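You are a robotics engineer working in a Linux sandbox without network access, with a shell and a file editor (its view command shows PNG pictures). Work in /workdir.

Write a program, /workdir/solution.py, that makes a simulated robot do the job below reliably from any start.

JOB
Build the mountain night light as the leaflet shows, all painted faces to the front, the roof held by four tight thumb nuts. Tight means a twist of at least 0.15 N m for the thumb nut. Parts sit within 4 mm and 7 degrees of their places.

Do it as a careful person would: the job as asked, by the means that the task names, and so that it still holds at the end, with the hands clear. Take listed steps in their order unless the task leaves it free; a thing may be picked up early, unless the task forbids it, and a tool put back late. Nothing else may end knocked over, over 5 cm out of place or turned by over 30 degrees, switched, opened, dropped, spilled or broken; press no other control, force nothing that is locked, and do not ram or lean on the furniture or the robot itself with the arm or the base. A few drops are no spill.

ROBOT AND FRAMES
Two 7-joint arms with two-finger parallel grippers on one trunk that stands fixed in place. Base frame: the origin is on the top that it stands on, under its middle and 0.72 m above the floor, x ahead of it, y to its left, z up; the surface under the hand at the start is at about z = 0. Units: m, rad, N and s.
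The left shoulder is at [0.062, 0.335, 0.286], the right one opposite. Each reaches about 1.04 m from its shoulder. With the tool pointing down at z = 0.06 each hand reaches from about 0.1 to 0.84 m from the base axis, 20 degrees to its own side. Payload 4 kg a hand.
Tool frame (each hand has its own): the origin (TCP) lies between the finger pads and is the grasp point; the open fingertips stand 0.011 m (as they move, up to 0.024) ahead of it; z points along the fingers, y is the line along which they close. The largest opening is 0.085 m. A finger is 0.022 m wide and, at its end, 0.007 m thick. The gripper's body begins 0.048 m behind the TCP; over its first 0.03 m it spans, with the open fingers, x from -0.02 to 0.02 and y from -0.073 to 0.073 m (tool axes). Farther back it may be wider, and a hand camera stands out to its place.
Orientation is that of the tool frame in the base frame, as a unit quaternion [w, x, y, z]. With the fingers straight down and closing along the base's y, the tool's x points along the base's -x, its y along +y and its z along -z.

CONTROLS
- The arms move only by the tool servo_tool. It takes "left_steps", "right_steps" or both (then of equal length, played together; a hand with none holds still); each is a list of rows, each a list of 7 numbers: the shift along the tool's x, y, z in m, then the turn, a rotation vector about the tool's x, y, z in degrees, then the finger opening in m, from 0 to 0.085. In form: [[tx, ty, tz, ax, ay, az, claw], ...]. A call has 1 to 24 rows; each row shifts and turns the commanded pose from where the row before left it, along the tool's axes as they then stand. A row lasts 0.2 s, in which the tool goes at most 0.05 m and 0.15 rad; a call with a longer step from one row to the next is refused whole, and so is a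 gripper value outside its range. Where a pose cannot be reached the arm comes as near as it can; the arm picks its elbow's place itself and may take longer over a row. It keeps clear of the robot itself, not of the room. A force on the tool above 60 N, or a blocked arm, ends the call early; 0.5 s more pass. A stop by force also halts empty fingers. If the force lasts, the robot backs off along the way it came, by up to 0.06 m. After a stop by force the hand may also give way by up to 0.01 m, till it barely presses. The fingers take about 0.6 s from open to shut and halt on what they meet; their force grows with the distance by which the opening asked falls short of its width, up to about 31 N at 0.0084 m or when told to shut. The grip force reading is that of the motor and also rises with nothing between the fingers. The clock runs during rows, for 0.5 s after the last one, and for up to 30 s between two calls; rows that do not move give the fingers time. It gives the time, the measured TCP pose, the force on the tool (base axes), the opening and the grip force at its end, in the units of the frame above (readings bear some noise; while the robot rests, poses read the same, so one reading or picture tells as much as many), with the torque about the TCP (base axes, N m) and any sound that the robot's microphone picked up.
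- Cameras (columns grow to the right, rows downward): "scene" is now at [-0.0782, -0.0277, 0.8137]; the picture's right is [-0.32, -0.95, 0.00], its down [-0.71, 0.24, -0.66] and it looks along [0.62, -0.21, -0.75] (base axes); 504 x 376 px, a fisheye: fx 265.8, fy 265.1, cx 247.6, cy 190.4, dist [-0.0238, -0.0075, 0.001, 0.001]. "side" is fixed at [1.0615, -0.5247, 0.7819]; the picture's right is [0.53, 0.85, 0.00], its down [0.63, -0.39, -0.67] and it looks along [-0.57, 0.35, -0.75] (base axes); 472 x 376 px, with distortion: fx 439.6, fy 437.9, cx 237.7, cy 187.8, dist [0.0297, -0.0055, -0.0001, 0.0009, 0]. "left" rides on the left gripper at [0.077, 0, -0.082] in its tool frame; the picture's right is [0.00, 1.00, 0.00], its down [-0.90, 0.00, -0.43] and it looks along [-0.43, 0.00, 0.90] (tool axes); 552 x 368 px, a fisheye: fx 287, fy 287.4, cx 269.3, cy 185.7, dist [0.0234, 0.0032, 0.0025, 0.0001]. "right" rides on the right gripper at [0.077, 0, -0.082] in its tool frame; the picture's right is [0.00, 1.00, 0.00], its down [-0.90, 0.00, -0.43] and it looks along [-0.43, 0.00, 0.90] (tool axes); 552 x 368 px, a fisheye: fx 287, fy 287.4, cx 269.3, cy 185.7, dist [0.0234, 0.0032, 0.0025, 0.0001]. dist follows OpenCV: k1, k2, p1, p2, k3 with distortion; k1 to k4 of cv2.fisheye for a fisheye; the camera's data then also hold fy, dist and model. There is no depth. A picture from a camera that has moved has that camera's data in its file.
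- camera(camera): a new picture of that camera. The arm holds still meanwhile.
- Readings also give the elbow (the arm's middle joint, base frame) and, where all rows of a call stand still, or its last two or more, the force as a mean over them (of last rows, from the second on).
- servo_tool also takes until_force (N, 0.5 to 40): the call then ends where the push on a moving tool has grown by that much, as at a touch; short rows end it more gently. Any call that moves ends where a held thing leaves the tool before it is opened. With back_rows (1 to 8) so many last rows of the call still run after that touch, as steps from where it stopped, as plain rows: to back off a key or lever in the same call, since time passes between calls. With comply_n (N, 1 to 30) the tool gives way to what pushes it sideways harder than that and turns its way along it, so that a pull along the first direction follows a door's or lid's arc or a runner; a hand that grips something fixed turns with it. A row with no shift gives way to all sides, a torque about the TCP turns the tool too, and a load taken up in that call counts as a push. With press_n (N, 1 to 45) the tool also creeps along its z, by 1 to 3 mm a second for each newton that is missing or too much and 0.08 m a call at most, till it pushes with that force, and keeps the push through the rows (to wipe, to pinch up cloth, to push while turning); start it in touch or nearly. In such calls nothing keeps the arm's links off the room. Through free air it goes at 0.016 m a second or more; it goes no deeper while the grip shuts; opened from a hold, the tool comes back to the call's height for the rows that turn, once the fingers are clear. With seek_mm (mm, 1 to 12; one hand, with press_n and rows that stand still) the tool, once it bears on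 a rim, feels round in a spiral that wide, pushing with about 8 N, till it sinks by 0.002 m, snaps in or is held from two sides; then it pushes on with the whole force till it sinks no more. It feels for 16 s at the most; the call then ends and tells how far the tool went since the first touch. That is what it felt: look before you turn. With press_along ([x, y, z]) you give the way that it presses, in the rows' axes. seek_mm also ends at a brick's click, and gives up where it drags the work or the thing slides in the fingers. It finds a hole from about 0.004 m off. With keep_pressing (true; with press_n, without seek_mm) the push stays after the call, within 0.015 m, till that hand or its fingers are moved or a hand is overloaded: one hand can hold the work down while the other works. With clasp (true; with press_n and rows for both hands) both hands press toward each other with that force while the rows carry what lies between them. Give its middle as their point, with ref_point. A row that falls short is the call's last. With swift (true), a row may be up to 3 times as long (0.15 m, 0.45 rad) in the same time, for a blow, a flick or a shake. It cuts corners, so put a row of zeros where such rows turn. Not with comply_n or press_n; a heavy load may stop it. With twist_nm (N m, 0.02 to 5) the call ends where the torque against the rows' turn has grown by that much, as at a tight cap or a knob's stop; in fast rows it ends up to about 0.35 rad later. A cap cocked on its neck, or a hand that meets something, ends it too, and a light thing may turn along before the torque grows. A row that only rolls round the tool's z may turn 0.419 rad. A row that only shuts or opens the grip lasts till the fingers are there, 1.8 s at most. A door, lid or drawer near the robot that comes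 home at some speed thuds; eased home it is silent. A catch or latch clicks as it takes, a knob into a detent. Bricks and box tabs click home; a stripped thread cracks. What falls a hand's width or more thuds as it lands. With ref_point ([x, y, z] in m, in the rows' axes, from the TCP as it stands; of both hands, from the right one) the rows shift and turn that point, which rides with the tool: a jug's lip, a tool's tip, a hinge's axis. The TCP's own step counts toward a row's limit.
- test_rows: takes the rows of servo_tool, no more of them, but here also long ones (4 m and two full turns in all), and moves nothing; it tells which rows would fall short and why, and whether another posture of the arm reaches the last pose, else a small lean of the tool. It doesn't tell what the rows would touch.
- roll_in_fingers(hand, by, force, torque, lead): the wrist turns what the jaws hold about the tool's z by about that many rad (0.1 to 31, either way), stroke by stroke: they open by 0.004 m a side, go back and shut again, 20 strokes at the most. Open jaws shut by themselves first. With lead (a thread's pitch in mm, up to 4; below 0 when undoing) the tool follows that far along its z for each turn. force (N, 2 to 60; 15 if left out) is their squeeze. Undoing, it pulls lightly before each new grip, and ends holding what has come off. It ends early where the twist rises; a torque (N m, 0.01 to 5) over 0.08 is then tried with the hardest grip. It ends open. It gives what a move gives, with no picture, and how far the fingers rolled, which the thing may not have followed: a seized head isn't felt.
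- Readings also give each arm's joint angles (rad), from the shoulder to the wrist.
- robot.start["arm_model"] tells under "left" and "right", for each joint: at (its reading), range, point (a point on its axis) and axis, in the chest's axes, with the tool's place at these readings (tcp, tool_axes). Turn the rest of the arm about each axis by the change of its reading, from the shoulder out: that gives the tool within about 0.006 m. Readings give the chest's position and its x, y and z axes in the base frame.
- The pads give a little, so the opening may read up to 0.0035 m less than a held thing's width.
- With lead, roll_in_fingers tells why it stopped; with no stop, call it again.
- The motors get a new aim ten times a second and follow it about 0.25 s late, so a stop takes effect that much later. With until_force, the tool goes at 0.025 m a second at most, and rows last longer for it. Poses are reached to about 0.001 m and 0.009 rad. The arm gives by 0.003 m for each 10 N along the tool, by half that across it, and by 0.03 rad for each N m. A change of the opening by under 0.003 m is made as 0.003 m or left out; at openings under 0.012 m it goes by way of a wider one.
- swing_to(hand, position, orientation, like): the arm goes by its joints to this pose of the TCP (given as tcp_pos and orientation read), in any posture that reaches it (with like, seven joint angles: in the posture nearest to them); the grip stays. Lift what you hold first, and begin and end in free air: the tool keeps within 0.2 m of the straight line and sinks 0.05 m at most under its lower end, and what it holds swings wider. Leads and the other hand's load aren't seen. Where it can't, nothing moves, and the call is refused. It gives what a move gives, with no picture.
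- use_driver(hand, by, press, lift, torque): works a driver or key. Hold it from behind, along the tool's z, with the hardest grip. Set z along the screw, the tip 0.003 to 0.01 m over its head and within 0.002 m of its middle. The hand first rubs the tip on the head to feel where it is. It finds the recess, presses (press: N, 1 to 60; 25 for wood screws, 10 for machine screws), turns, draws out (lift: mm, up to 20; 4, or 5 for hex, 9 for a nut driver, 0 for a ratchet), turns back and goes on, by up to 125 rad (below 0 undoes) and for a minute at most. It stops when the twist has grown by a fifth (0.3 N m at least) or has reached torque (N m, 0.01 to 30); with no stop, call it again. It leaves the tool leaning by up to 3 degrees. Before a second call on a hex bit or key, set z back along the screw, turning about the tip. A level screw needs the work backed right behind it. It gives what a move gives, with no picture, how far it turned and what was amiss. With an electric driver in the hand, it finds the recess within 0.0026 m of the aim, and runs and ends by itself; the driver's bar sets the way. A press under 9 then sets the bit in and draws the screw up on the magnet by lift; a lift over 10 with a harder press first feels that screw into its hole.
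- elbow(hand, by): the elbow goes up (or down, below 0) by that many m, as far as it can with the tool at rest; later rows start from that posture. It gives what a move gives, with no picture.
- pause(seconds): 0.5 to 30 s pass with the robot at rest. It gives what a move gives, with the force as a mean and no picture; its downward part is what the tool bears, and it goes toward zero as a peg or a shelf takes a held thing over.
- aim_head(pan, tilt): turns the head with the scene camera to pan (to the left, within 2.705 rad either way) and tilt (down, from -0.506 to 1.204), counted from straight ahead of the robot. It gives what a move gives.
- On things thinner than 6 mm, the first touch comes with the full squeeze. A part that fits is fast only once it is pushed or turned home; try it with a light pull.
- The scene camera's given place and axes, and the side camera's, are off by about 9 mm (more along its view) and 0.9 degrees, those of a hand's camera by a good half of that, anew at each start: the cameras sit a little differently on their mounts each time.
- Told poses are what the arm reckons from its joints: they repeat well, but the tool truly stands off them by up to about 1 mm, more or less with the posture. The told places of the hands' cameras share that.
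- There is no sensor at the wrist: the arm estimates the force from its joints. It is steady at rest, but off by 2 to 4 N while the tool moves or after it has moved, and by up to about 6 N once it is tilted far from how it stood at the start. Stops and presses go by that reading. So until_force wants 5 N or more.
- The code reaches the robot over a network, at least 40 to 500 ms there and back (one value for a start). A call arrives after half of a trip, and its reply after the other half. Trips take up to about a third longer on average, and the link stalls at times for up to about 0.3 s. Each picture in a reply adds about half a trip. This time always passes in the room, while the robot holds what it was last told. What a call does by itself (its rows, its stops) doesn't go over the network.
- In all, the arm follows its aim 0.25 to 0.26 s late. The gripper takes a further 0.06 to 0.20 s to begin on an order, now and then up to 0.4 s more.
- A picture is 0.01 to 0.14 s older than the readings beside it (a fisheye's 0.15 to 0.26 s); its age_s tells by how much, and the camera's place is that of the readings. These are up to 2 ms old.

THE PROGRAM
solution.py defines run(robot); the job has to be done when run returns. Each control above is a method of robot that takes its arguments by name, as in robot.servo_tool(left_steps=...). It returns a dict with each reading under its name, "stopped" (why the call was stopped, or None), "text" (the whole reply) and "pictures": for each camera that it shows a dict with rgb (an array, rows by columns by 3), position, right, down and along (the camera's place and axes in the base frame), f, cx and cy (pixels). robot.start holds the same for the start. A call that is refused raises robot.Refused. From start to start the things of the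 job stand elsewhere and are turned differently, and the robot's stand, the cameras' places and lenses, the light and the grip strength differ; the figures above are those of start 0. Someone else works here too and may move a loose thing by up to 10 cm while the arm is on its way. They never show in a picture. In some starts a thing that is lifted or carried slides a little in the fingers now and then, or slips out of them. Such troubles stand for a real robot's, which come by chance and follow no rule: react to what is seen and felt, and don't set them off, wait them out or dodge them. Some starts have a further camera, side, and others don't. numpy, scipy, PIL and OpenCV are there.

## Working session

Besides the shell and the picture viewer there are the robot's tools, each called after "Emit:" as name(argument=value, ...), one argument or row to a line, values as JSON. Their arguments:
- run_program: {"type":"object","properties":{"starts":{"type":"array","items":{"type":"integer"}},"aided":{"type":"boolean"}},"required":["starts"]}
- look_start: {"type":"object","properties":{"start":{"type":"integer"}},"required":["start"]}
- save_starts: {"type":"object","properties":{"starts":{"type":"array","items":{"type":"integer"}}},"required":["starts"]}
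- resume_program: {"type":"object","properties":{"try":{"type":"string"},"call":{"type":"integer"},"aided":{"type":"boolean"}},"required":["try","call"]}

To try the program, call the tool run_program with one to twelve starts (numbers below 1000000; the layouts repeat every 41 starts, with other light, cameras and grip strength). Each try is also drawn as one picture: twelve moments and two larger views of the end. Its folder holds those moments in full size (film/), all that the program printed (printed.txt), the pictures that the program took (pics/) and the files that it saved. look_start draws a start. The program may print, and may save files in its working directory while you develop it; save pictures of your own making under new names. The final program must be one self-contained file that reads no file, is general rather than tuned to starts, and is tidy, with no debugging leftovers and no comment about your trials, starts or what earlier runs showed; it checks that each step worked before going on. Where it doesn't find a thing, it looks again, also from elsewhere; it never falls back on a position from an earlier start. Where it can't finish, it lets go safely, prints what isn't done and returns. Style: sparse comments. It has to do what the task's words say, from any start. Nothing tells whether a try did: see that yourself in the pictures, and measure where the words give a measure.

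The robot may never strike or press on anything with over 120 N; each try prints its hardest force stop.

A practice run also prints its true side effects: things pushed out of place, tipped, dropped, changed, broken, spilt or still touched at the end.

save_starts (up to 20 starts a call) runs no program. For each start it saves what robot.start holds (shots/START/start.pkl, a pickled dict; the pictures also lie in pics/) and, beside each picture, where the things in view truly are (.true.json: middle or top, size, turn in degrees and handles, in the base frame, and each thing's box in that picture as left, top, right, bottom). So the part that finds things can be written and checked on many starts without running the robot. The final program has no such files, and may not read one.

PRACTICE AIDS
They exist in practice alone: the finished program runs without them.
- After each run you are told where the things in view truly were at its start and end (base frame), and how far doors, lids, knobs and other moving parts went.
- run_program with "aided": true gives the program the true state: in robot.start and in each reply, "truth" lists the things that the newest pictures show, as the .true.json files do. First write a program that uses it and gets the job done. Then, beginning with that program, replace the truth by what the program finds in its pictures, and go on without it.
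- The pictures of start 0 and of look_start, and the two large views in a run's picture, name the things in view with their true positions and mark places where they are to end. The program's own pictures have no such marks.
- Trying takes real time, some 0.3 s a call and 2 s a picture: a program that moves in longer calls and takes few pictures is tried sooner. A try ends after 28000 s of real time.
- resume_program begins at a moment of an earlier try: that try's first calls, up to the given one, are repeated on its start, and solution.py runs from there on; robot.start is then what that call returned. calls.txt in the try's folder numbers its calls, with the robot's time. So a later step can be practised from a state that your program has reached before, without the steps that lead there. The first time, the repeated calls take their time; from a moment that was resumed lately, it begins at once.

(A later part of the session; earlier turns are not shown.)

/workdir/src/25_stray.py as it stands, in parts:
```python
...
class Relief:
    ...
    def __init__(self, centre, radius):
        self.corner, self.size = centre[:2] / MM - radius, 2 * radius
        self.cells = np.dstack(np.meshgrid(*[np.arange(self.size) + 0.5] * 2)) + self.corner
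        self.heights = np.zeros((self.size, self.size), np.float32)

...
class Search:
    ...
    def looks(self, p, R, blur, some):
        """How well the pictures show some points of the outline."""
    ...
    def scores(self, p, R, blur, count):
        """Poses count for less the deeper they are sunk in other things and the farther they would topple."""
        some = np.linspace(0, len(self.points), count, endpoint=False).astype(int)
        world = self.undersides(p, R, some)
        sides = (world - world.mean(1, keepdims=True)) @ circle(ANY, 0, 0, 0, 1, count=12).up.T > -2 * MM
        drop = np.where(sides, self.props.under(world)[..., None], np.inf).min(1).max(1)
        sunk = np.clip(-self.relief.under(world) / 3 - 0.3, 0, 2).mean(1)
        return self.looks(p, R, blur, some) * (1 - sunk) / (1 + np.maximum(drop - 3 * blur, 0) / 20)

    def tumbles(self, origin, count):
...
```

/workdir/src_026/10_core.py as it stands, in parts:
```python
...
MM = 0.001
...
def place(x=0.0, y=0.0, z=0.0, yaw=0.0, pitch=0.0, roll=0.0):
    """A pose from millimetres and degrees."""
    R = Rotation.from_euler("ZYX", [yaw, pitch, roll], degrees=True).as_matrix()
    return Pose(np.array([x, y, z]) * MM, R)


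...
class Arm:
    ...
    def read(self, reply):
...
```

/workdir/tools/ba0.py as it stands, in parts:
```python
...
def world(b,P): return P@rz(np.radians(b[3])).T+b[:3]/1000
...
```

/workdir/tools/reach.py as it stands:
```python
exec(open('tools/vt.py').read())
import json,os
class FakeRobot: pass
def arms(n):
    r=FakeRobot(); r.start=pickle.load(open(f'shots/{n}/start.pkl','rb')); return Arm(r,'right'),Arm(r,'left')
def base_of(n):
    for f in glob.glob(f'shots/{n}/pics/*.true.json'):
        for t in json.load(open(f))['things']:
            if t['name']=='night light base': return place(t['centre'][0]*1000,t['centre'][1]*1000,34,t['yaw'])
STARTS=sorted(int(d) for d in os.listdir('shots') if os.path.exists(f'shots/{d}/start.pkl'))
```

```bash
cd /workdir && cat src/20_vision.py; cat tools/ev.py tools/evall.sh tools/rec.py
```

```text
WARM = (1.0, 0.0, -0.6)
LIGHT = (0.5, 0.4, 0.1)
BLUE = (0.0, 0.2, 0.8)
ANY = None
OPPONENTS = ((0.4, 0.4, 0.2), (1.5, -1.5, 0.0), (0.6, 0.6, -1.2))


def unit(v):
    return v / np.maximum(np.linalg.norm(v, axis=-1, keepdims=True), 1e-12)


class Box:
    """Something that hides what lies behind it; its corners are in millimetres."""

    def __init__(self, pose, low, high):
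        self.pose, self.low, self.high = pose, np.array(low) * MM, np.array(high) * MM

    def hides(self, eye, points):
        back = self.pose.inv()
        start = back(eye)
        way = back(points) - start
        way[abs(way) < 1e-12] = 1e-12
        a, b = (self.low - start) / way, (self.high - start) / way
        enter, leave = np.minimum(a, b).max(1), np.maximum(a, b).min(1)
        return (enter < leave) & (enter < 1) & (leave > 0)


class Shot:
    """A picture from a hand camera, whose true place differs from the told one by `mount`."""

    def __init__(self, picture, mount, tool, opening):
        axes = Rotation.from_matrix(np.array([picture["right"], picture["down"], picture["along"]]).T)
        self.told = Pose(picture["position"], axes.as_matrix())
        self.eye = self.told * mount
        self.tool = tool
        self.rgb = np.asarray(picture["rgb"], np.float32)
        self.focal = np.array([picture["f"], picture.get("fy", picture["f"])])
        self.centre = np.array([picture["cx"], picture["cy"]])
        self.dist = np.array(picture.get("dist", np.zeros(4)), float)
        self.opening = opening
        self.channels = {}
        self.blockers = self.fingers()

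    def fingers(self):
        half, tip = self.opening / 2, tip_at(self.opening)
        boxes = [Box(self.tool, (-22, -76, -80), (22, 76, -40))]
        for side in (self.tool, self.tool * place(yaw=180)):
            boxes += [Box(side, (-12.5, half - 1, tip - 40), (12.5, half + 15, tip + 1.5)),
                      Box(side, (-21, half - 1, -60), (21, half + 34, tip - 36)),
                      Box(side, (-15, half + 20, -60), (15, 76, tip - 46))]
        return boxes

    def channel(self, mix):
        if mix not in self.channels:
            self.channels[mix] = self.rgb @ np.array(mix, np.float32)
        return self.channels[mix]

    def project(self, points, eye=None):
        eye = eye or self.eye
        q = (points - eye.p) @ eye.R
        r = np.hypot(q[..., 0], q[..., 1])
        theta = np.arctan2(r, q[..., 2])
        t, k = theta * theta, self.dist
        scale = theta * (1 + t * (k[0] + t * (k[1] + t * (k[2] + t * k[3])))) / np.maximum(r, 1e-12)
        return q[..., :2] * scale[..., None] * self.focal + self.centre

    def sees(self, points, blockers=()):
        uv = self.project(points)
        height, width = self.rgb.shape[:2]
        ok = (uv > 4).all(1) & (uv < [width - 5, height - 5]).all(1)
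        for box in [*self.blockers, *blockers]:
            ok &= ~box.hides(self.eye.p, points)
        return ok

    def pixels(self, uv):
        i = np.rint(uv).astype(int).clip(0, np.array(self.rgb.shape[1::-1]) - 1)
        return i[..., 1], i[..., 0]

    def colours(self, points):
        return self.rgb[self.pixels(self.project(points))]

    def sample(self, mix, uv):
        if mix is ANY:
            return np.stack([self.sample(mix, uv) for mix in OPPONENTS], -1)
        return map_coordinates(self.channel(mix), [uv[..., 1], uv[..., 0]], order=1, mode="nearest")


class Edges:
    """Points on a thing's edges, with the direction along each edge and the one in which `mix` grows."""

    def __init__(self, mix, points, along, up):
        self.mix, self.points, self.along, self.up = mix, points, along, up


def rectangle(mix, x, y, z, length, width, dark=False, spacing=2.0, margin=1.3):
    points, along, up = [], [], []
    for normal, depth, span in (((1, 0), length, width), ((-1, 0), length, width),
                                ((0, 1), width, length), ((0, -1), width, length)):
        n = np.array([*normal, 0.0])
        t = np.array([-n[1], n[0], 0.0])
        count = max(2, int((span - 2 * margin) / spacing))
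        for s in np.linspace(margin - span / 2, span / 2 - margin, count):
            points.append(np.array([x, y, z]) + n * depth / 2 + t * s)
            along.append(t)
            up.append(n if dark else -n)
    return Edges(mix, np.array(points) * MM, np.array(along), np.array(up))


def circle(mix, x, y, z, diameter, dark=False, count=24):
    a = np.arange(count) * 2 * np.pi / count
    n = np.c_[np.cos(a), np.sin(a), 0 * a]
    points = np.array([x, y, z]) + n * diameter / 2
    return Edges(mix, points * MM, np.c_[-n[:, 1], n[:, 0], 0 * a], n if dark else -n)


def lines(mix, corners, z=0.0, spacing=1.5, margin=0.8):
    """Edges from corner to corner; `mix` grows to their right."""
    points, along = [], []
    corners = np.c_[corners, np.full(len(corners), z)]
    for a, b in zip(corners, corners[1:]):
        length = np.linalg.norm(b - a)
        for s in np.linspace(margin, length - margin, max(2, int(length / spacing))):
            points.append(a + (b - a) * s / length)
            along.append((b - a) / length)
    return Edges(mix, np.array(points) * MM, np.array(along), np.cross(along, [0, 0, 1]))


def doubled(x, y):
    """A direction at twice its angle, which makes it equal to its opposite."""
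    return np.array([x * x - y * y, 2 * x * y])


class Match:
    """Where the edges of a model were found in one shot."""

    def __init__(self, shot, model, pose, reach, blockers=(), contrast=9.0):
        self.shot = shot
        parts = []
        for index, edges in enumerate(model):
            world = pose(edges.points)
            seen = shot.sees(world, blockers)
            if not seen.any():
                continue
            world = world[seen]
            uv = shot.project(world)
            along = unit(shot.project(world + edges.along[seen] @ pose.R.T * 1e-4) - uv)
            up = shot.project(world + edges.up[seen] @ pose.R.T * 1e-4) - uv
            normal = np.c_[along[:, 1], -along[:, 0]]
            normal *= np.sign((normal * up).sum(1))[:, None]
            steps = np.arange(-reach - 1.25, reach + 1.3, 0.25)
            line = uv[:, None] + normal[:, None] * steps[None, :, None]
            profile = sum(shot.sample(edges.mix, line + d * along[:, None]) for d in (-0.7, 0.0, 0.7)) / 3
            rise, offsets = profile[:, 6:] - profile[:, :-6], steps[3:-3]
            if edges.mix is ANY:
                rise = np.linalg.norm(rise, axis=-1)
            peak = (rise * np.exp(-0.5 * (offsets / (1.2 * reach)) ** 2)).argmax(1).clip(2, len(offsets) - 3)
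            row = np.arange(len(peak))
            for _ in range(2):
                peak = (peak + np.sign(rise[row, peak + 1] - rise[row, peak - 1]).astype(int)
                        * (np.maximum(rise[row, peak + 1], rise[row, peak - 1]) > rise[row, peak])
                        ).clip(2, len(offsets) - 3)
            a, b, c = rise[row, peak - 2], rise[row, peak], rise[row, peak + 2]
            offset = offsets[peak] + 0.5 * np.clip(0.5 * (a - c) / np.minimum(a - 2 * b + c, -1e-6), -1, 1)
            found = (b > contrast * np.clip(shot.sample(LIGHT, uv) / 140, 0.4, 1)) & (abs(offset) < reach - 0.1)
            parts.append((edges.points[seen], uv + normal * offset[:, None], normal, found, np.full(len(uv), index)))
        if not parts:
            parts = [(np.zeros((0, 3)), np.zeros((0, 2)), np.zeros((0, 2)), np.zeros(0, bool), np.zeros(0, int))]
        points, uv, normal, found, group = (np.concatenate(column) for column in zip(*parts))
        self.expected = np.bincount(group, minlength=len(model))
        self.points, self.uv, self.normal, self.group = points[found], uv[found], normal[found], group[found]

    def errors(self, pose, eye=None):
        return ((self.shot.project(pose(self.points), eye) - self.uv) * self.normal).sum(1)


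class Fit:
    """The pose that lays a model on its edges. `freedom` is the doubt about each of nudge()'s six numbers."""

    def __init__(self, shots, model, guess, freedom, blockers=(), reaches=(4, 2.5, 1.8), contrast=9.0):
        free = np.flatnonzero(freedom)
        doubt = np.array(freedom, float)[free]
        x = np.zeros(len(free) + len(model))

        def pose_of(x):
            v = np.zeros(6)
            v[free] = x[:len(free)]
            return guess * nudge(v)

        def errors(x):
            pose = pose_of(x)
            return np.concatenate([m.errors(pose) - x[len(free):][m.group] for m in matches])

        for reach in reaches:
            matches = [Match(shot, model, pose_of(x), reach, blockers, contrast) for shot in shots]
            for _ in range(3):
                e = errors(x)
                weight = 1 / (1 + (e / (0.25 * reach)) ** 2) / 0.4 ** 2
                slope = np.array([(errors(x + d) - e) / 0.01 for d in np.eye(len(x))[:len(free)] * 0.01]).T
                groups = np.concatenate([m.group for m in matches])
                J = np.c_[slope.reshape(len(e), len(free)), -np.eye(len(model))[groups]]
                prior = np.r_[doubt, np.full(len(model), 0.15)] ** -2.0
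                normal = J.T @ (J * weight[:, None]) + np.diag(prior)
                x = x - np.linalg.solve(normal, J.T @ (weight * e) + prior * x)
        self.pose, self.matches = pose_of(x), matches
        self.good = np.bincount(groups[abs(errors(x)) < 0.8], minlength=len(model))
        self.expected = sum(m.expected for m in matches)
        self.share = self.good.sum() / max(self.expected.sum(), 1)

    def shows(self, share):
        return self.share > share and self.expected.sum() > 24 and (self.good >= 0.6 * share * self.expected).all()


def candidates(shots, model, around, radius, yaws, count=3, blockers=(), cell=1.5):
    """The best upright poses of a model within `radius` mm of `around`, by the slopes of its level edges."""
    size = max(np.linalg.norm(edges.points[:, :2], axis=1).max() for edges in model) / MM
    border = int(size / cell) + 3
    half = int(radius / cell) + border
    ticks = np.arange(-half, half + 1) * cell * MM
    x, y = np.meshgrid(ticks, ticks)
    layers = {}
    for edges in model:
        layers.setdefault((edges.mix, round(edges.points[0, 2], 4)), []).append(edges)
    slopes = {}
    for mix, z in layers:
        points = around(np.c_[x.ravel(), y.ravel(), np.full(x.size, z)])
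        total, seen = np.zeros((2, *x.shape), np.float32), np.zeros(x.shape, np.float32)
        for shot in shots:
            visible = shot.sees(points, blockers).reshape(x.shape)
            flat = cv2.GaussianBlur(shot.sample(mix, shot.project(points).reshape(*x.shape, 2)), (0, 0), 0.7)
            slope = np.array([cv2.Sobel(flat, cv2.CV_32F, 1, 0), cv2.Sobel(flat, cv2.CV_32F, 0, 1)]) / 8
            if mix is ANY:
                slope = doubled(*slope).sum(-1)
                slope /= np.sqrt(np.hypot(*slope)) + 1e-6
            total += slope / (np.hypot(*slope) + 3.3 * cell) * visible
            seen += visible
        slopes[mix, z] = total / np.maximum(seen, max(1.0, len(shots) / 2))
    scores = []
    for yaw in yaws:
        R = place(yaw=yaw).R
        score = 0
        for key, group in layers.items():
            spot = np.rint(np.concatenate([e.points for e in group]) @ R.T / (cell * MM)).astype(int) + border
            up = np.concatenate([e.up for e in group]) @ R.T
            if key[0] is ANY:
                up = doubled(*up.T[:2]).T
            for axis in (0, 1):
                kernel = np.zeros((2 * border + 1,) * 2, np.float32)
                np.add.at(kernel, (spot[:, 1], spot[:, 0]), up[:, axis])
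                score = score + cv2.matchTemplate(slopes[key][axis], kernel, cv2.TM_CCORR)
        scores.append(score / sum(len(edges.points) for edges in model))
    best, which = np.max(scores, 0), np.argmax(scores, 0)
    peaks = np.argwhere(best == maximum_filter(best, size=int(8 / cell) * 2 + 1))
    peaks = sorted(peaks, key=lambda ij: -best[ij[0], ij[1]])[:count]
    middle = half - border
    return [(best[i, j], around * place((j - middle) * cell, (i - middle) * cell, 0, yaws[which[i, j]]))
            for i, j in peaks]


def calibrate(shots, model, guesses, height):
    """Finds the camera's place on its mount and the model's pose from shots taken with the wrist turned."""
    start = place(*guesses[0].p[:2] / MM, height, guesses[0].yaw)
    doubt = np.r_[6, 6, 6, 0.6, 0.6, 0.6, 50, 50, 0.5, 10, 0.5, np.tile([0.3] * 3 + [0.05] * 3, len(shots))]

    def unpack(x):
        mount = nudge(x[:6])
        eyes = [shot.told * mount * nudge(v) for shot, v in zip(shots, x[11:].reshape(-1, 6))]
        return mount, start * place(*x[6:10]), eyes

    def residuals(x):
        _, pose, eyes = unpack(x)
        return np.concatenate([(m.errors(pose, eye) - x[10]) / 0.4 for m, eye in zip(matches, eyes)] + [x / doubt])

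    matches = [Match(shot, model, guess, 2.0) for shot, guess in zip(shots, guesses)]
    x = least_squares(residuals, np.zeros(len(doubt)), x_scale=doubt, max_nfev=6).x
    for _ in range(2):
        _, pose, eyes = unpack(x)
        for shot, eye in zip(shots, eyes):
            shot.eye = eye
        matches = [Match(shot, model, pose, 1.8) for shot in shots]
        x = least_squares(residuals, x, x_scale=doubt, loss="soft_l1", max_nfev=8).x
    mount, pose, _ = unpack(x)
    for shot in shots:
        shot.eye = shot.told * mount
    return mount, pose, float(np.median(abs(residuals(x)))) * 0.4


def fit_in_hand(sheet, hold, shots, tools):
    """The tool's pose on a held sheet, from pictures that the other hand took with the tool at `tools`."""
    for shot, tool in zip(shots, tools):
        shot.eye, shot.blockers = hold * tool.inv() * shot.eye, []
    finger = hold * place(yaw=180 * (hold.inv()(shots[0].eye.p)[1] < 0)) * place(0, SHEET / 2, TIP, roll=-90)
    guess = candidates(shots, FINGER, finger, 4.5, [0.0], 1, cell=0.5)[0][1]
    seen = Fit(shots, FINGER, guess, (0.4, 0.4, 0, 0, 0, 0), (), (1.8, 1.8), 3.0)
    for shot in shots:
        shot.eye = finger * seen.pose.inv() * shot.eye
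        shot.blockers = [Box(hold, (-12.5, -10, -15), (12.5, 10, TIP + 1)), Box(hold, (-20, -30, -90), (20, 30, -15))]
    face = place(y=SHEET / 2 * np.sign(shots[0].eye.p[1]), roll=90)
    guesses = candidates(shots, sheet.outline, face * place(y=-8), 24, np.arange(-16, 17, 1.0), cell=1.0)
    fit = max((Fit(shots, sheet.outline, guess, (2, 2, 0, 0, 0, 2), (), (2.5, 1.8), 6.0) for _, guess in guesses),
              key=lambda fit: fit.share - 0.004 * sum(apart(face, fit.pose)))
    log("  in hand", show(finger.inv() * seen.pose)[:2], seen.share, show(fit.pose * face.inv())[::2], fit.share, fit.expected.sum())
    return face * fit.pose.inv() * hold if fit.share > 0.45 else hold
"""search on saved drop pictures vs truth: ev.py 19/268 o10/86 ... (o = run 016; RUN=027 for others)"""
exec(open('tools/runs.py').read()); import warnings,os; warnings.simplefilter('ignore'); cv2.setNumThreads(1)
_ec=edge_cloud
def edge_cloud(*a):
    f=f'/tmp/cl_{RUN}_{CASE.replace("/","_")}.npy'
    if not os.path.exists(f): np.save(f,_ec(*a))
    return np.load(f)
RUN=os.environ.get('RUN','026')
def case(c):
    global CASE; CASE=c; n,k=c.lstrip('o').split('/')
    if c[0]=='o':
        d=drop(f'runs/016_start{n}/drop_{int(k):04d}.pkl'); shots=d['shots']; d['point']=d['source'].p; d['truth']=[d['truth']]
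        class R: start=pickle.load(open('shots/0/start.pkl','rb'))
        b=Builder(R); T=all_things(b)
        for k in ('base','panel rack','figure rack'):
            p,load=d['things'][k]; T[k].pose=p and Pose(*p); T[k].load={q:((T[q].slot if k=='base' else T[q].stall),T[q]) for q in load if q in T and T[q] in b.sheets}
    else: d,b,shots=saved(f'runs/{RUN}_start{n}/drop_{int(k):04d}.pkl')
    part=all_things(b)[d['step'].rstrip(' 1234')]
    return d,b,shots,part
if __name__=='__main__':
  for c in sys.argv[1:]:
    d,b,shots,part=case(c); t0=time.time(); s=b.survey(part,shots,d['point']); sc,pose,cl=b.find_fallen(s,d['point']); pickle.dump((sc,PK(pose),cl),open(f'/tmp/fp_{RUN}_{c.replace("/","_")}.pkl','wb'))
    st=s.standing(part.rack.pose*part.stall)[0] if part in b.sheets else 0
    mid=pose(np.mean(part.box,0)*MM); T=[t for T in d['truth'] for t in T or [] if part.name.split()[-1] in t['name']]
    t=min(T,key=lambda t:np.linalg.norm(mid-t['centre'])) if T else dict(centre=[0,0,0],tilt=-1,yaw=0)
    print(f"{c:8}{part.name[:8]:9}{sc:.2f} st {st:.2f} err {np.linalg.norm(mid-t['centre'])/MM:3.0f} tilt {np.degrees(np.arccos(pose.R[2,2])):.0f}/{t['tilt']} yaw {wrap(pose.yaw-t['yaw']):.0f} far {np.hypot(*(mid-d['point'])[:2])/MM:.0f}/{np.hypot(*(t['centre']-d['point'])[:2])/MM:.0f}",flush=True)
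#!/bin/bash
export OMP_NUM_THREADS=1 OPENBLAS_NUM_THREADS=1; cd /workdir
python3 tools/ev.py 0/91 0/990 0/1101 3/110 3/506 3/658 4/363 11/131 19/157 7/388 10/245 19/268 7/519 4/1333 7/89 11/223 > /tmp/a.txt 2>&1 &
python3 tools/ev.py 4/91 7/788 19/574 10/115 11/784 60/679 o10/86 o3/87 o0/86 o11/181 o3/181 o3/233 o3/328 3/194 3/173 7/152 > /tmp/b.txt 2>&1; wait; cat /tmp/a.txt /tmp/b.txt
"""offline recovery planning on run-016 drops: python3 tools/rec.py 0/86 ..."""
import sys; ARGS=sys.argv[1:]; sys.argv=sys.argv[:1]
exec(open('tools/fake.py').read())
src=open('tools/runs.py').read(); exec(src[src.index('def drop'):src.index("exec(open('src/dev")])
def log(*a):
    if a[0].strip() in('TROUBLE','fallen','pick up','standing','shove'): print('  ',*[round(v,2) if isinstance(v,float) else v for v in a])
_ff=Builder.find_fallen
def ff(b,part,shots,point):
    f=f'/tmp/ff_{CASE.replace("/","_")}.pkl'
    if os.path.exists(f) and not os.environ.get('FRESH'): return pickle.load(open(f,'rb'))
    r=_ff(b,part,shots,point); pickle.dump(r,open(f,'wb')); return r
Builder.find_fallen=ff
for CASE in ARGS:
    n,c=map(int,CASE.split('/')); d=drop(f'runs/016_start{n}/drop_{c:04d}.pkl'); r=Fake(n)
    candidates=lambda *a,**k:[(1,r.B)]; calibrate=lambda *a:(Pose(),r.B,0); b=Builder(r); b.attempt(b.prepare); r.notes={}; r.step='rec'; t0=r.t
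    T={t.name:t for t in (b.base,*b.loose,*b.sheets)}
    for k in ('base','panel rack','figure rack'):
        p,load=d['things'][k]
        if p: T[k].pose=Pose(*p)
        T[k].load={q:((T[q].slot if k=='base' else T[q].stall),T[q]) for q in load if q in T and T[q] in b.sheets}
    part=T[d['step'].rstrip(' 1')]; b.mishaps=[d['source'].p]; seen=[]; part.spots=[]
    def lc(arm,point):
        if seen: raise Trouble('looks elsewhere')
        seen.append(1); return d['shots']
    Arm.look_closely=lc; print(CASE,part.name,flush=True); t=time.time()
    try:
        if part in b.sheets: b.recover(part,(part.rack.pose*part.stall,b.base.pose*part.slot)); b.inspect(); b.insert(part.slot,TAB)
        else: b.recover(part); b.stand_aside()
    except Trouble as e: print('   TROUBLE',e)
    print('  ',b.arm.side,round(r.t-t0),'s',round(time.time()-t),'cpu',{k:v[0] if k!='SHORT' else len(v) for k,v in r.notes.items()},flush=True)
```

```bash
cd /workdir && for s in 8 14; do echo "== $s"; sed -n '/== tightening nut 1/,$p' runs/026_start$s/log.txt | cut -c1-190 | head -60; done; cat tools/fake.py
```

```text
== 8
[548 1323s] == tightening nut 1
[553 1336s]   refit base [ 0.4  -1.85 -0.   -0.42] 0.96 219
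[558 1350s]   held left [-0.14  0.21  0.95] [-4.5  3.7 10.7]
[569 1364s]   twist 0 [ 0.08  0.33 -9.1 ] [-1.2  1.1 -0.3] 0.2 [-0.02  0.02] [0.08 0.16]
[581 1381s]   twist 0 [ 0.38 -0.17 -8.6 ] [ 1.   1.8 -1.1] 28.8 [0.12 0.11] [0.26 0.23]
[581 1381s]   tight? 0.11 22.8
[592 1396s]   twist 36 [ 1.38 -0.77 -0.1 ] [ 2.1 -2.3 35.6] 23.4 [0.16 0.14] [0.25 0.27]
[596 1407s] == tightening nut 2
[601 1418s]   refit base [-0.29  0.89  0.01  0.46] 0.97 218
[605 1429s]   held right [ 2.53 -1.    1.35] [-2.9 -2.5 11.1]
[616 1443s]   twist 0 [ 0.11 -0.54 -8.5 ] [-1.7  2.  -0.9] 0.1 [0.1  0.02] [0.15 0.11]
[628 1460s]   twist 0 [ 0.91  0.56 -8.4 ] [ 3.   3.7 -0.1] 28.6 [0.2  0.06] [0.27 0.15]
[628 1460s]   tight? 0.07 22.8
[639 1475s]   twist 36 [-2.29 -4.44 -0.6 ] [-5.6 -4.3 36.2] 19.0 [ 0.22 -0.07] [0.32 0.03]
[642 1484s] TROUBLE the nut does not come tight
[645 1488s] ==  tightening nut 2+1
[648 1492s]   refit base [ 0.35  0.11 -0.12  0.32] 0.99 218
[650 1502s]   stroke [ 0.69 -2.28 -0.9 ] [-0.1  0.2  9.2] -0.02
[652 1514s]   stroke [ 0.79 -2.58 -0.8 ] [-2.  -0.5 12.5] 0.03
[654 1527s]   stroke [ 0.59 -1.98 -0.7 ] [-1.4  0.9  8.6] 0.16
[658 1536s]   refit base [ 0.49  0.19 -0.05  0.1 ] 0.95 218
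[662 1547s]   held right [ 0.59 -0.59  1.35] [-0.4 -1.2 11.5]
[673 1561s]   twist 0 [ 0.39 -0.35 -8.5 ] [-0.8  2.2 -0.1] 0.1 [ 0.12 -0.02] [0.23 0.1 ]
[685 1577s]   twist 0 [ 1.39  0.45 -8.7 ] [-0.6  6.2 -0.4] 28.3 [0.19 0.15] [0.34 0.36]
[685 1577s]   tight? 0.12 22.8
[689 1587s] == tightening nut 3
[694 1598s]   refit base [ 0.85 -1.19 -0.12 -0.35] 1.0 220
[698 1609s]   held left [ 1.24 -0.06  0.35] [-3.4  4.9 11.5]
[709 1623s]   twist 0 [ 0.21  0.31 -8.5 ] [0.1 0.3 0. ] 0.1 [-0.05  0.03] [0.06 0.25]
[721 1639s]   twist 0 [ 0.31  0.21 -8.1 ] [-0.5  0.5  0.1] 28.7 [0.08 0.08] [0.2  0.24]
[721 1639s]   tight? 0.09 22.8
[732 1654s]   twist 36 [ 2.81 -3.89 -0.  ] [ 4.  -4.5 36.2] 19.1 [0.15 0.04] [0.25 0.12]
[735 1664s] TROUBLE the nut does not come tight
[738 1667s] ==  tightening nut 3+1
[743 1680s]   refit base [-0.18  0.69 -0.25  0.29] 0.97 218
[745 1689s]   stroke [-0.44 -2.43 -0.9 ] [-2.3 -0.3 10.2] 0.08
[747 1702s]   stroke [-0.24 -3.53 -0.7 ] [-1.6 -0.2  9.1] 0.14
[749 1715s]   stroke [ 0.16 -3.13 -0.7 ] [-0.3  0.6 12.3] 0.25
[755 1733s]   refit base [ 0.71 -1.24 -0.11 -0.26] 0.98 220
[759 1744s]   held left [1.53 0.19 0.15] [-0.5  3.8 11.5]
[770 1758s]   twist 0 [-0.   0.4 -8.2] [ 0.5 -0.4  0.2] 0.0 [-0.06 -0.1 ] [ 0.   -0.02]
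[782 1774s]   twist 0 [ 0.1  0.3 -8.1] [ 0.8 -0.3  0.1] 29.0 [0.04 0.08] [0.25 0.28]
[782 1774s]   tight? 0.14 22.8
[786 1785s] == tightening nut 4
[791 1797s]   refit base [-0.53  1.14 -0.15  0.56] 0.99 219
[795 1808s]   held right [-2.76 -0.68  1.35] [ 0.5 -3.2 12.2]
[806 1822s]   twist 0 [ 0.03 -0.77 -8.8 ] [-1.2  2.3 -0.4] 0.0 [0.09 0.  ] [0.22 0.08]
[818 1838s]   twist 0 [ 0.73 -0.37 -7.9 ] [0.  3.  1.7] 28.5 [0.14 0.12] [0.25 0.25]
[818 1838s]   tight? 0.09 22.8
[829 1853s]   twist 36 [-2.57 -3.67 -0.7 ] [-4.5 -4.2 35.6] 19.0 [ 0.32 -0.02] [0.39 0.2 ]
[832 1862s] TROUBLE the nut does not come tight
[835 1865s] ==  tightening nut 4+1
[838 1869s]   refit base [ 0.9   0.39 -0.16 -0.16] 0.97 219
[840 1879s]   stroke [ 0.62 -2.85 -0.9 ] [ 1.1  0.1 10.5] 0.22
[842 1892s]   stroke [ 0.92 -2.35 -0.5 ] [ 0.   0.7 11.3] 0.02
[844 1905s]   stroke [ 1.52 -3.05 -0.7 ] [ 0.  -1.  10.8] 0.01
[848 1914s]   refit base [ 0.28 -0.02 -0.09 -0.3 ] 0.94 218
[852 1924s]   held right [1.99 0.16 1.35] [-0.6 -1.6 10.4]
[863 1938s]   twist 0 [ 0.24 -0.7  -9.5 ] [-0.2  1.9 -0.6] 0.1 [ 0.04 -0.09] [0.14 0.  ]
[875 1954s]   twist 0 [ 0.24  0.1  -8.8 ] [ 1.6  1.6 -0.2] 29.0 [0.24 0.05] [0.35 0.12]
== 14
[644 1431s] == tightening nut 1
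[650 1446s]   refit base [-0.07  0.36 -0.11  0.1 ] 0.96 218
[654 1457s]   held right [ 0.75 -1.43  1.5 ] [-1.5 -0.3  9.1]
[665 1470s]   twist 0 [ 0.26  0.2  -9.15] [ 0.  -1.6 -0.8] 0.0 [-0.07 -0.01] [0.07 0.15]
[677 1485s]   twist 0 [-0.24 -0.5  -8.75] [ 0.6 -5.3 -2.3] 40.3 [0.11 0.12] [0.26 0.27]
[677 1485s]   tight? 0.16 22.7
[682 1496s] == tightening nut 2
[687 1506s]   refit base [ 0.68 -0.22 -0.21 -0.22] 0.98 208
[691 1516s]   held left [ 2.92 -0.57  1.  ] [-3.7  2.2 11.5]
[702 1529s]   twist 0 [-0.43  0.2  -8.45] [ 0.1 -0.2  0.5] 0.0 [-0.04  0.01] [0.03 0.17]
[714 1544s]   twist 0 [ 0.07  0.1  -8.45] [ 0.2 -0.3  0.3] 40.4 [0.16 0.14] [0.27 0.26]
[714 1544s]   tight? 0.17 22.7
[719 1552s] TROUBLE a pose is out of reach
[722 1554s] ==  tightening nut 2+1
[723 1556s] TROUBLE a pose is out of reach
[726 1559s] ==  tightening nut 2+2
[727 1559s] TROUBLE a pose is out of reach
[730 1562s] ==  tightening nut 2+3
[733 1564s]   refit base [ 0.64 -0.42  0.06 -0.29] 0.99 188
[734 1566s] TROUBLE a pose is out of reach
[737 1573s] ==  tightening nut 2+4
[740 1575s]   refit base [-0.1   0.12 -0.12 -0.27] 0.98 218
[742 1587s]   stroke [5.33 0.04 0.25] [ 0.3 -2.1 10.7] -0.02
[744 1600s]   stroke [4.53 0.14 0.35] [ 1.5 -2.  11.9] 0.04
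[746 1612s]   stroke [ 3.43 -0.66  0.15] [ 0.4 -1.3 10. ] 0.04
[750 1624s]   refit base [ 0.1   0.18 -0.22 -0.46] 0.98 219
[754 1635s]   held left [2.34 0.14 1.1 ] [-4.7  1.5 11.7]
[765 1648s]   twist 0 [ 0.26 -0.39 -7.85] [0.  0.2 0.5] 0.1 [-0.08  0.05] [-0.02  0.24]
[777 1663s]   twist 0 [ 0.86  0.01 -7.75] [0.  2.5 0.9] 40.4 [0.16 0.24] [0.27 0.43]
[777 1663s]   tight? 0.22 22.7
[782 1670s] TROUBLE a pose is out of reach
[785 1673s] ==  tightening nut 2+5
[786 1674s] TROUBLE a pose is out of reach
[789 1677s] ==  tightening nut 2+6
[792 1679s]   refit base [ 0.62 -0.09  0.04 -0.41] 0.98 189
[793 1680s] TROUBLE a pose is out of reach
[796 1683s] ==  tightening nut 2+7
[799 1685s]   refit base [ 0.48 -0.01  0.1  -0.28] 0.99 188
[800 1687s] TROUBLE a pose is out of reach
[803 1689s] ==  tightening nut 2+8
[803 1689s] GAVE UP a pose is out of reach
[805 1698s] real 6840.06
"""kinematics-only dry run: python3 tools/fake.py [starts]"""
exec(open('tools/reach.py').read()); exec(open('tools/kin.py').read())
def log(*a):
    if a[0]=='TROUBLE': print(*a)
LIM=np.array(M['left']['range'])
class Fake:
    class Refused(Exception): pass
    def __init__(s,n):
        s.start=pickle.load(open(f'shots/{n}/start.pkl','rb')); s.B=base_of(n); s.t=0; s.step=''; s.notes={}; s.thing=dict(left=0,right=0)
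        s.q={k:np.array(s.start[k+'_joint angles']) for k in ('left','right')}; s.cmd={k:Pose(*fk(k,s.q[k])[:2]) for k in s.q}; s.w={k:.085 for k in s.q}
        for k in s.q: s.cmd[k].R=Rotation.from_matrix(s.cmd[k].R).as_matrix()
        s.start.update(s.reply())
    def note(s,k,v): s.notes[k]=max(s.notes.get(k,(-1e9,)),(round(v),s.step))
    def ik(s,k):
        q=s.q[k]
        for _ in range(12):
            t,R,J,P=fk(k,q); e=np.r_[s.cmd[k].p-t,rotvec(s.cmd[k].R@R.T)]
            if abs(e).max()<3e-4: break
            free=np.ones(7)
            for _ in range(2):
                Jf=J*free; d=Jf.T@np.linalg.solve(Jf@Jf.T+1e-4*np.eye(6),e); free=free*((q+d>=LIM[:,0])&(q+d<=LIM[:,1]))
            q=np.clip(q+d,*LIM.T)
        s.note('jump',np.degrees(abs(q-s.q[k]).max())); s.q[k]=q
        s.note('swivel',abs(swivel(k,q))); s.note('j6',np.degrees(abs(q[5]))); s.note('-j6',-np.degrees(abs(q[5]))); s.note('-j2',-np.degrees(q[1]))
        if q[1]<0: s.notes.setdefault('flip',(k,s.step))
        return abs(e).max()>3e-3
    def reply(s,text=''):
        r=dict(t=s.t,stopped=None,text=text)
        for k in s.q:
            t,R,_,_=fk(k,s.q[k]); x,y,z,w=Rotation.from_matrix(R).as_quat()
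            r.update({k+'_tcp_pos':t,k+'_orientation':[w,x,y,z],k+'_wrist_force':[0,0,0],k+'_torque':[0,0,.4*(s.w[k]==0)],k+'_grasp_force':30,k+'_joint angles':s.q[k],k+'_gripper_width':max(s.w[k],s.thing[k]*MM)})
        return r
    def servo_tool(s,**o):
        bad=False; s.t+=.7
        for k in s.q:
            rows=o.get(k+'_steps',[]); assert len(rows)<=24
            for r in rows:
                assert np.linalg.norm(r[:3])<=.05 and np.linalg.norm(r[3:6])<=(24 if r[3]==r[4]==0 else 8.59) and 0<=r[6]<=.085,r
                s.cmd[k]=s.cmd[k]*nudge([*np.array(r[:3])/MM,*r[3:6]]); s.w[k]=r[6]; bad|=s.ik(k); s.t+=.2
        if s.step==os.environ.get('STEP'): k=[k for k in s.q if k+'_steps' in o][0]; print(k,len(o[k+'_steps']),show(s.cmd[k]).round(),np.degrees(s.q[k]).round(),round(swivel(k,s.q[k])),'BAD'*int(bad))
        if bad: s.notes.setdefault('SHORT',[]).append(s.step)
        return s.reply('out of reach' if bad else '')
    def pause(s,seconds): s.t+=seconds+.2; return s.reply()
    def swing_to(s,hand,like,**k): s.q[hand]=np.array(like); s.notes.setdefault('unflip',[]).append(s.step); return s.reply()
    def elbow(s,hand,by):
        for _ in range(100):
            q=s.q[hand]; n=np.linalg.svd(fk(hand,q)[2])[2][-1]*.04; a=abs(swivel(hand,q))
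            if a<8: break
            s.q[hand]=np.clip(q+n if abs(swivel(hand,q+n))<a else q-n,*LIM.T); s.ik(hand)
        return s.reply()
class Dummy: share=1.0; expected=np.array([500])
def look(arm): arm.read(arm.robot.pause(seconds=.5)); return Dummy()
Arm.look=look
def Fit(shots,model,guess,*a,**k): d=Dummy(); d.pose=guess; return d
def fit_in_hand(part,hold,*a,**k): return hold
SPOT={'panel rack':[(-240,-6.7)],'figure rack':[(2,-127)],'light bar':[(0,115)],'pillar':[(x,-57) for x in (150,198,246,294)],'roof':[(220,57)],'nut':[(117,-102),(190,-120),(246,-120),(320,-126)]}
def search(b,t,*a): t.spots=[(b.base.pose*place(*p)).at_height(t.top*MM) for p in SPOT[t.name]]
Builder.search=search
Builder.refit=lambda *a:True
Builder.dev_save=lambda *a,**k:None
Builder.dev_taken=lambda b: INSPECT and b.arm.part in b.sheets and b.inspect()
_grasp=Arm.grasp
def grasp(a,w,*r): a.robot.thing[a.side]=w; _grasp(a,w,*r)
Arm.grasp=grasp
def lower(b,home,rim,rest): b.arm.feel(home.raised(rest),5); return True
Builder.lower=lower
INSPECT=os.environ.get('INSPECT')
Builder.stroke=lambda b,top,f=Builder.stroke:(b.arm.move(top),f(b,top))[1]
def dry(n):
    global candidates,calibrate
    r=Fake(n); candidates=lambda *a,**k:[(1,r.B)]; calibrate=lambda *a:(Pose(),r.B,0); b=Builder(r)
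    for name,step,*a in b.steps():
        r.step=name
        try:
            b.attempt(step,*a)
        except Trouble as e: r.notes['TROUBLE']=(name,str(e)); break
    print(n,round(r.B.yaw),b.arm.side,round(r.t),r.notes,flush=True)
if __name__=='__main__':
    for n in map(int,sys.argv[1:]): dry(n)
```

```bash
cd /workdir && cat tools/tr.sh; bash tools/tr.sh 026_start8 628 640; bash tools/tr.sh 026_start8 722 733; bash tools/tr.sh 026_start14 714 723; grep -h "twist 36" runs/026_start{9,2}/log.txt | cut -c1-150
```

```text
#!/bin/bash
# tr.sh run first last : compact trace lines
awk -v a=$2 -v b=$3 '$1+0>=a && $1+0<=b' /workdir/runs/$1/trace.txt | sed "s/servo_tool //; s/'//g; s/_steps//; s/, /,/g" | cut -c1-${4:-260}
628 1459.5 {left: 3} [0.484,0.1386,0.169] [3.0,3.7,-0.1] [-0.18,0.06,0.25] 0.0228 28.6 [0.255,0.524,-0.25,1.651,0.147,0.984,0.272] None ["left joints allow a turn about the tools z of: [3.665,-4.363]"]
629 1461.0 {left: 3} [0.4833,0.1374,0.1689] [-0.8,1.8,-0.6] [-0.24,-0.2,0.04] 0.0317 0.1 [0.257,0.524,-0.251,1.651,0.148,0.984,0.278] None ["left joints allow a turn about the tools z of: [3.665,-4.363]"]
630 1463.0 {left: 7} [0.4827,0.1374,0.1817] [0.0,1.8,0.0] [-0.18,0.06,0.04] 0.0317 0.1 [0.401,0.487,-0.031,1.644,0.016,1.005,-0.476] None ["left joints allow a turn about the tools z of: [4.538,-3.491]"]
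631 1464.6 {left: 3} [0.4826,0.1373,0.1818] [-0.1,1.8,-0.3] [-0.18,0.05,0.05] 0.0 23.9 [0.401,0.487,-0.033,1.644,0.017,1.005,-0.476] None ["left joints allow a turn about the tools z of: [4.538,-3.491]"]
632 1465.9 {left: 3,press_n: 11} [0.4833,0.1372,0.1766] [-2.1,2.1,11.5] [-0.13,-0.07,0.13] 0.0 19.1 [0.384,0.497,-0.056,1.644,0.024,0.998,-0.398] None ["left joints allow a turn about the tools z of: [4.363,-3.665]"]
633 1467.1 {left: 3,press_n: 22} [0.483,0.1362,0.1766] [-4.9,2.0,22.6] [-0.16,0.01,0.13] 0.0 19.3 [0.374,0.497,-0.075,1.648,0.04,0.993,-0.332] None ["left joints allow a turn about the tools z of: [4.363,-3.665]"]
634 1468.3 {left: 3,press_n: 36} [0.4828,0.1357,0.1765] [-6.9,0.6,36.3] [-0.04,0.04,0.2] 0.0 18.8 [0.358,0.496,-0.099,1.653,0.052,0.986,-0.255] None ["left joints allow a turn about the tools z of: [4.189,-3.84]"]
635 1469.6 {left: 3,press_n: 36} [0.4825,0.1353,0.1765] [-2.1,0.2,34.3] [-0.35,0.24,0.21] 0.0 19.3 [0.339,0.494,-0.124,1.658,0.061,0.977,-0.175] None ["left joints allow a turn about the tools z of: [4.189,-3.84]"]
636 1470.8 {left: 3,press_n: 36} [0.4822,0.1346,0.1765] [-4.1,-1.6,35.0] [-0.22,-0.12,0.32] 0.0 19.0 [0.33,0.496,-0.145,1.658,0.08,0.979,-0.108] None ["left joints allow a turn about the tools z of: [4.014,-4.014]"]
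637 1472.0 {left: 3,press_n: 36} [0.4818,0.1343,0.1765] [-4.0,-4.3,35.0] [-0.14,0.17,0.29] 0.0 18.9 [0.309,0.496,-0.171,1.66,0.087,0.977,-0.026] None ["left joints allow a turn about the tools z of: [4.014,-4.189]"]
638 1473.2 {left: 3,press_n: 36} [0.4811,0.1339,0.1767] [-3.2,-6.1,35.8] [-0.02,0.14,0.13] 0.0 19.8 [0.295,0.496,-0.194,1.662,0.103,0.976,0.047] None ["left joints allow a turn about the tools z of: [3.84,-4.189]"]
639 1474.6 {left: 3,press_n: 36} [0.4808,0.1336,0.1768] [-5.6,-4.3,36.2] [-0.01,0.11,0.29] 0.0 19.0 [0.284,0.497,-0.216,1.663,0.119,0.974,0.119] None ["left joints allow a turn about the tools z of: [3.84,-4.363]"]
640 1476.6 {left: 7} [0.4836,0.1382,0.1952] [1.0,2.2,-1.5] [-0.22,0.04,0.09] 0.0 22.9 [0.276,0.487,-0.218,1.609,0.115,1.058,0.134] None ["left joints allow a turn about the tools z of: [3.84,-4.189]"]
722 1640.4 {right: 3} [0.4735,-0.0553,0.1693] [-0.8,0.9,0.1] [-0.14,-0.02,-0.02] 0.0317 0.1 [0.752,0.571,0.265,1.555,-0.166,1.033,-0.396] None ["right joints allow a turn about the tools z of: [3.316,-4.363]"]
723 1642.4 {right: 7} [0.4733,-0.0554,0.1815] [-0.9,0.2,-1.2] [-0.06,0.07,-0.08] 0.0317 0.0 [0.602,0.55,0.031,1.531,-0.019,1.056,0.358] None ["right joints allow a turn about the tools z of: [4.189,-3.491]"]
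724 1644.1 {right: 3} [0.4732,-0.0551,0.1819] [-0.6,0.2,-1.3] [-0.01,0.04,0.02] 0.0 23.3 [0.602,0.553,0.031,1.525,-0.021,1.065,0.358] None ["right joints allow a turn about the tools z of: [4.189,-3.491]"]
725 1645.3 {right: 3,press_n: 11} [0.4737,-0.0553,0.1771] [-2.2,-1.8,12.9] [-0.22,0.31,-0.12] 0.0 18.6 [0.614,0.557,0.051,1.536,-0.033,1.047,0.283] None ["right joints allow a turn about the tools z of: [4.189,-3.665]"]
726 1646.5 {right: 3,press_n: 22} [0.4743,-0.0558,0.1774] [-1.3,-3.3,21.4] [-0.19,0.3,0.11] 0.0 19.0 [0.628,0.557,0.073,1.536,-0.044,1.047,0.204] None ["right joints allow a turn about the tools z of: [4.014,-3.665]"]
727 1647.8 {right: 3,press_n: 36} [0.4748,-0.0563,0.1773] [-4.7,-5.4,36.0] [-0.2,0.33,0.14] 0.0 18.8 [0.642,0.555,0.094,1.538,-0.058,1.044,0.133] None ["right joints allow a turn about the tools z of: [4.014,-3.84]"]
728 1649.0 {right: 3,press_n: 36} [0.4752,-0.0573,0.1772] [0.3,-2.7,34.1] [-0.29,0.38,0.12] 0.0 19.2 [0.656,0.55,0.119,1.548,-0.07,1.031,0.054] None ["right joints allow a turn about the tools z of: [3.84,-4.014]"]
729 1650.2 {right: 3,press_n: 36} [0.4756,-0.0577,0.1772] [0.8,-4.5,37.5] [-0.31,0.53,0.25] 0.0 19.2 [0.67,0.55,0.141,1.55,-0.08,1.031,-0.021] None ["right joints allow a turn about the tools z of: [3.84,-4.014]"]
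730 1651.5 {right: 3,press_n: 36} [0.4756,-0.0583,0.1774] [3.8,-4.2,36.7] [-0.33,0.57,0.13] 0.0 19.0 [0.684,0.546,0.164,1.56,-0.094,1.021,-0.096] None ["right joints allow a turn about the tools z of: [3.665,-4.189]"]
731 1652.7 {right: 3,press_n: 36} [0.4759,-0.059,0.1774] [2.9,-3.5,36.2] [-0.39,0.54,0.14] 0.0 19.0 [0.695,0.546,0.185,1.56,-0.11,1.023,-0.168] None ["right joints allow a turn about the tools z of: [3.665,-4.189]"]
732 1653.9 {right: 3,press_n: 36} [0.476,-0.0594,0.1774] [4.0,-4.5,36.2] [-0.35,0.59,0.14] 0.0 19.1 [0.71,0.548,0.208,1.56,-0.12,1.026,-0.243] None ["right joints allow a turn about the tools z of: [3.491,-4.363]"]
733 1656.0 {right: 7} [0.4733,-0.0555,0.195] [0.5,0.0,-1.4] [-0.09,0.23,-0.13] 0.0 23.1 [0.716,0.539,0.206,1.508,-0.113,1.107,-0.265] None ["right joints allow a turn about the tools z of: [3.491,-4.189]"]
714 1544.3 {right: 3} [0.5598,-0.1561,0.1689] [0.2,-0.3,0.3] [0.04,-0.03,0.25] 0.0227 40.4 [0.339,0.634,0.014,1.422,-0.012,1.08,-1.154] None ["right joints allow a turn about the tools z of: [2.443,-4.887]"]
715 1545.7 {right: 3} [0.5598,-0.1561,0.1691] [0.1,-0.7,0.3] [0.0,0.04,0.05] 0.0323 0.0 [0.34,0.634,0.016,1.422,-0.014,1.08,-1.162] None ["right joints allow a turn about the tools z of: [2.443,-4.887]"]
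716 1547.6 {right: 7} [0.5594,-0.156,0.182] [-0.4,0.4,0.8] [-0.05,0.01,0.0] 0.0323 0.0 [0.216,0.632,-0.197,1.396,0.129,1.121,-0.401] None ["right joints allow a turn about the tools z of: [3.316,-4.014]"]
717 1549.0 {left: 4} [0.4139,-0.1696,0.1712] [-1.8,-1.0,-2.9] [-0.06,-0.47,-0.07] 0.0 33.1 [0.897,0.553,-0.01,1.726,-0.258,0.36,0.417] None ["left joints allow a turn about the tools z of: [3.84,-4.189]"]
718 1550.8 {left: 24} [0.4138,-0.1707,0.3687] [-1.9,-0.7,-2.8] [0.08,-0.43,0.04] 0.0 32.3 [0.948,0.361,0.063,1.347,-0.154,0.925,0.269] None [left hand out of reach,approached as far as the arm can: row 6 (row 6: the arm would meet the other arm; short by 0.032
719 1551.6 {left: 2} [0.4136,-0.1706,0.3677] [-1.8,-0.7,-2.9] [0.08,-0.42,0.02] 0.0 33.0 [0.948,0.361,0.063,1.347,-0.154,0.925,0.269] None [left hand out of reach,approached as far as the arm can: row 1 (row 1: the arm would meet the other arm; short by 0.037 
720 1552.3 {left: 21} [0.4136,-0.1706,0.3678] [-1.9,-0.6,-2.8] [0.07,-0.44,0.03] 0.0 32.5 [0.948,0.361,0.063,1.347,-0.154,0.925,0.269] None [left hand out of reach,approached as far as the arm can: row 1 (row 1: the arm would meet the other arm; short by 0.032
721 1553.5 {right: 3} [0.5587,-0.1563,0.2123] [-0.2,0.0,-0.2] [0.03,-0.04,-0.13] 0.0323 0.1 [0.216,0.602,-0.201,1.346,0.12,1.203,-0.387] None ["right joints allow a turn about the tools z of: [1.571,-4.014]"]
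722 1554.3 elbow {hand: right,by: 0.2} [0.5589,-0.1563,0.2118] [-0.2,0.1,-0.2] [0.0,-0.04,-0.1] 0.0323 0.2 [0.216,0.602,-0.201,1.346,0.12,1.203,-0.387] None [right hand out of reach,approached as far as the arm can: row 1]
723 1555.8 {right: 5} [0.4776,-0.1909,0.3094] [0.0,-0.3,0.9] [0.07,0.16,-0.02] 0.0323 0.1 [0.173,0.332,-0.204,1.456,0.065,1.36,-0.412] None [right hand out of reach,approached as far as the arm can: row 4 (row 4: the arm would meet the other arm; short by 0.02
[694 1577s]   twist 36 [-0.86 -4.25 -1.1 ] [-0.1 -2.9 36.4] 17.2 [0.2  0.05] [0.3  0.12]
[741 1659s]   twist 36 [ 0.69 -4.28  0.3 ] [ 1.5 -8.2 36.8] 10.9 [-0.03  0.1 ] [0.06 0.3 ]
[676 1482s]   twist 36 [ 2.96 -0.95 -0.18] [ 5.5 -5.7 37.5] 11.2 [0.1  0.03] [0.25 0.11]
[777 1681s]   twist 36 [-2.22 -3.83 -0.58] [-3.9 -5.9 34.5] 10.6 [ 0.28 -0.01] [0.42 0.07]
```

```bash
cd /workdir && python3 - <<'E'
import re
def sub(f,a,b):
    s=open(f).read(); assert s.count(a)==1,(f,a,s.count(a)); open(f,'w').write(s.replace(a,b))
f='src/25_stray.py'
sub(f,'''        self.corner, self.size = centre[:2] / MM - radius, 2 * radius
''','''        self.centre, self.corner, self.size = centre, centre[:2] / MM - radius, 2 * radius
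''')
sub(f,'''        """Poses count for less the deeper they are sunk in other things and the farther they would topple."""''',
'''        """Poses count for less if they are sunk in other things, would topple, or lie far from the place."""''')
sub(f,'''        return self.looks(p, R, blur, some) * (1 - sunk) / (1 + np.maximum(drop - 3 * blur, 0) / 20)
''','''        far = np.hypot(*(world.mean(1) - self.relief.centre).T[:2]) - np.ptp(self.points[:, 1]) - 15 * MM
        doubt = 1 + np.maximum(drop - 3 * blur, 0) / 20 + np.clip(far / (70 * MM), 0, 0.6)
        return self.looks(p, R, blur, some) * (1 - sunk) / doubt
''')
E
time bash tools/evall.sh
```

```text
0/91    title pl 0.33 st 0.23 err   1 tilt 1/0 yaw -0 far 11/11
0/990   tent     0.32 st 0.31 err  43 tilt 112/0 yaw 160 far 41/5
0/1101  hill     0.58 st 0.30 err   2 tilt 2/0 yaw -1 far 18/18
3/110   pine     0.41 st 0.16 err  62 tilt 93/0 yaw -86 far 47/2
3/506   cabin    0.31 st 0.18 err  44 tilt 92/0 yaw 100 far 39/3
3/658   forest   0.45 st 0.35 err   2 tilt 2/0 yaw 1 far 20/21
4/363   pine     0.38 st 0.23 err   2 tilt 0/2 yaw -0 far 2/2
11/131  tent     0.37 st 0.20 err  50 tilt 115/0 yaw 156 far 42/3
19/157  cabin    0.33 st 0.15 err   2 tilt 6/1 yaw -4 far 4/3
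7/388   cabin    0.31 st 0.12 err   1 tilt 2/0 yaw -3 far 4/4
10/245  forest   0.54 st 0.38 err   1 tilt 2/0 yaw -0 far 21/20
19/268  mountain 0.34 st 0.07 err   1 tilt 90/90 yaw -0 far 54/54
7/519   mountain 0.43 st 0.10 err   1 tilt 87/87 yaw -0 far 57/57
4/1333  mountain 0.32 st 0.10 err   1 tilt 90/90 yaw -0 far 58/57
7/89    title pl 0.38 st 0.11 err  14 tilt 165/90 yaw -180 far 23/21
11/223  forest   0.71 st 0.19 err   2 tilt 40/40 yaw 1 far 26/25
4/91    title pl 0.40 st 0.11 err   1 tilt 107/112 yaw 179 far 44/43
7/788   light ba 0.57 st 0.00 err  12 tilt 160/180 yaw -0 far 40/46
19/574  left scr 0.54 st 0.13 err   0 tilt 88/87 yaw -1 far 46/45
10/115  pine     0.66 st 0.04 err   1 tilt 110/111 yaw -3 far 47/47
11/784  pillar   0.38 st 0.00 err 182 tilt 90/90 yaw 91 far 68/172
60/679  pillar   0.66 st 0.00 err   3 tilt 88/90 yaw -179 far 7/6
o10/86  tent     0.34 st 0.10 err  45 tilt 119/119 yaw -25 far 32/32
o3/87   pine     0.51 st 0.06 err   1 tilt 105/107 yaw 9 far 54/54
o0/86   cabin    0.77 st 0.09 err   0 tilt 106/105 yaw -0 far 36/35
o11/181 light ba 0.69 st 0.00 err   2 tilt 91/90 yaw -0 far 24/25
o3/181  light ba 0.56 st 0.00 err   1 tilt 116/117 yaw -0 far 36/37
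o3/233  left scr 0.69 st 0.08 err   1 tilt 102/103 yaw -180 far 121/122
o3/328  pillar   0.72 st 0.00 err   1 tilt 89/90 yaw -180 far 53/53
3/194   pine     0.34 st 0.13 err 330 tilt 98/0 yaw -100 far 89/289
3/173   pine     0.43 st 0.09 err 282 tilt 95/0 yaw 96 far 59/249
7/152   title pl 0.41 st 0.06 err 352 tilt 162/90 yaw 0 far 42/319
real	2m47.315s
user	5m14.615s
sys	0m9.871s
```

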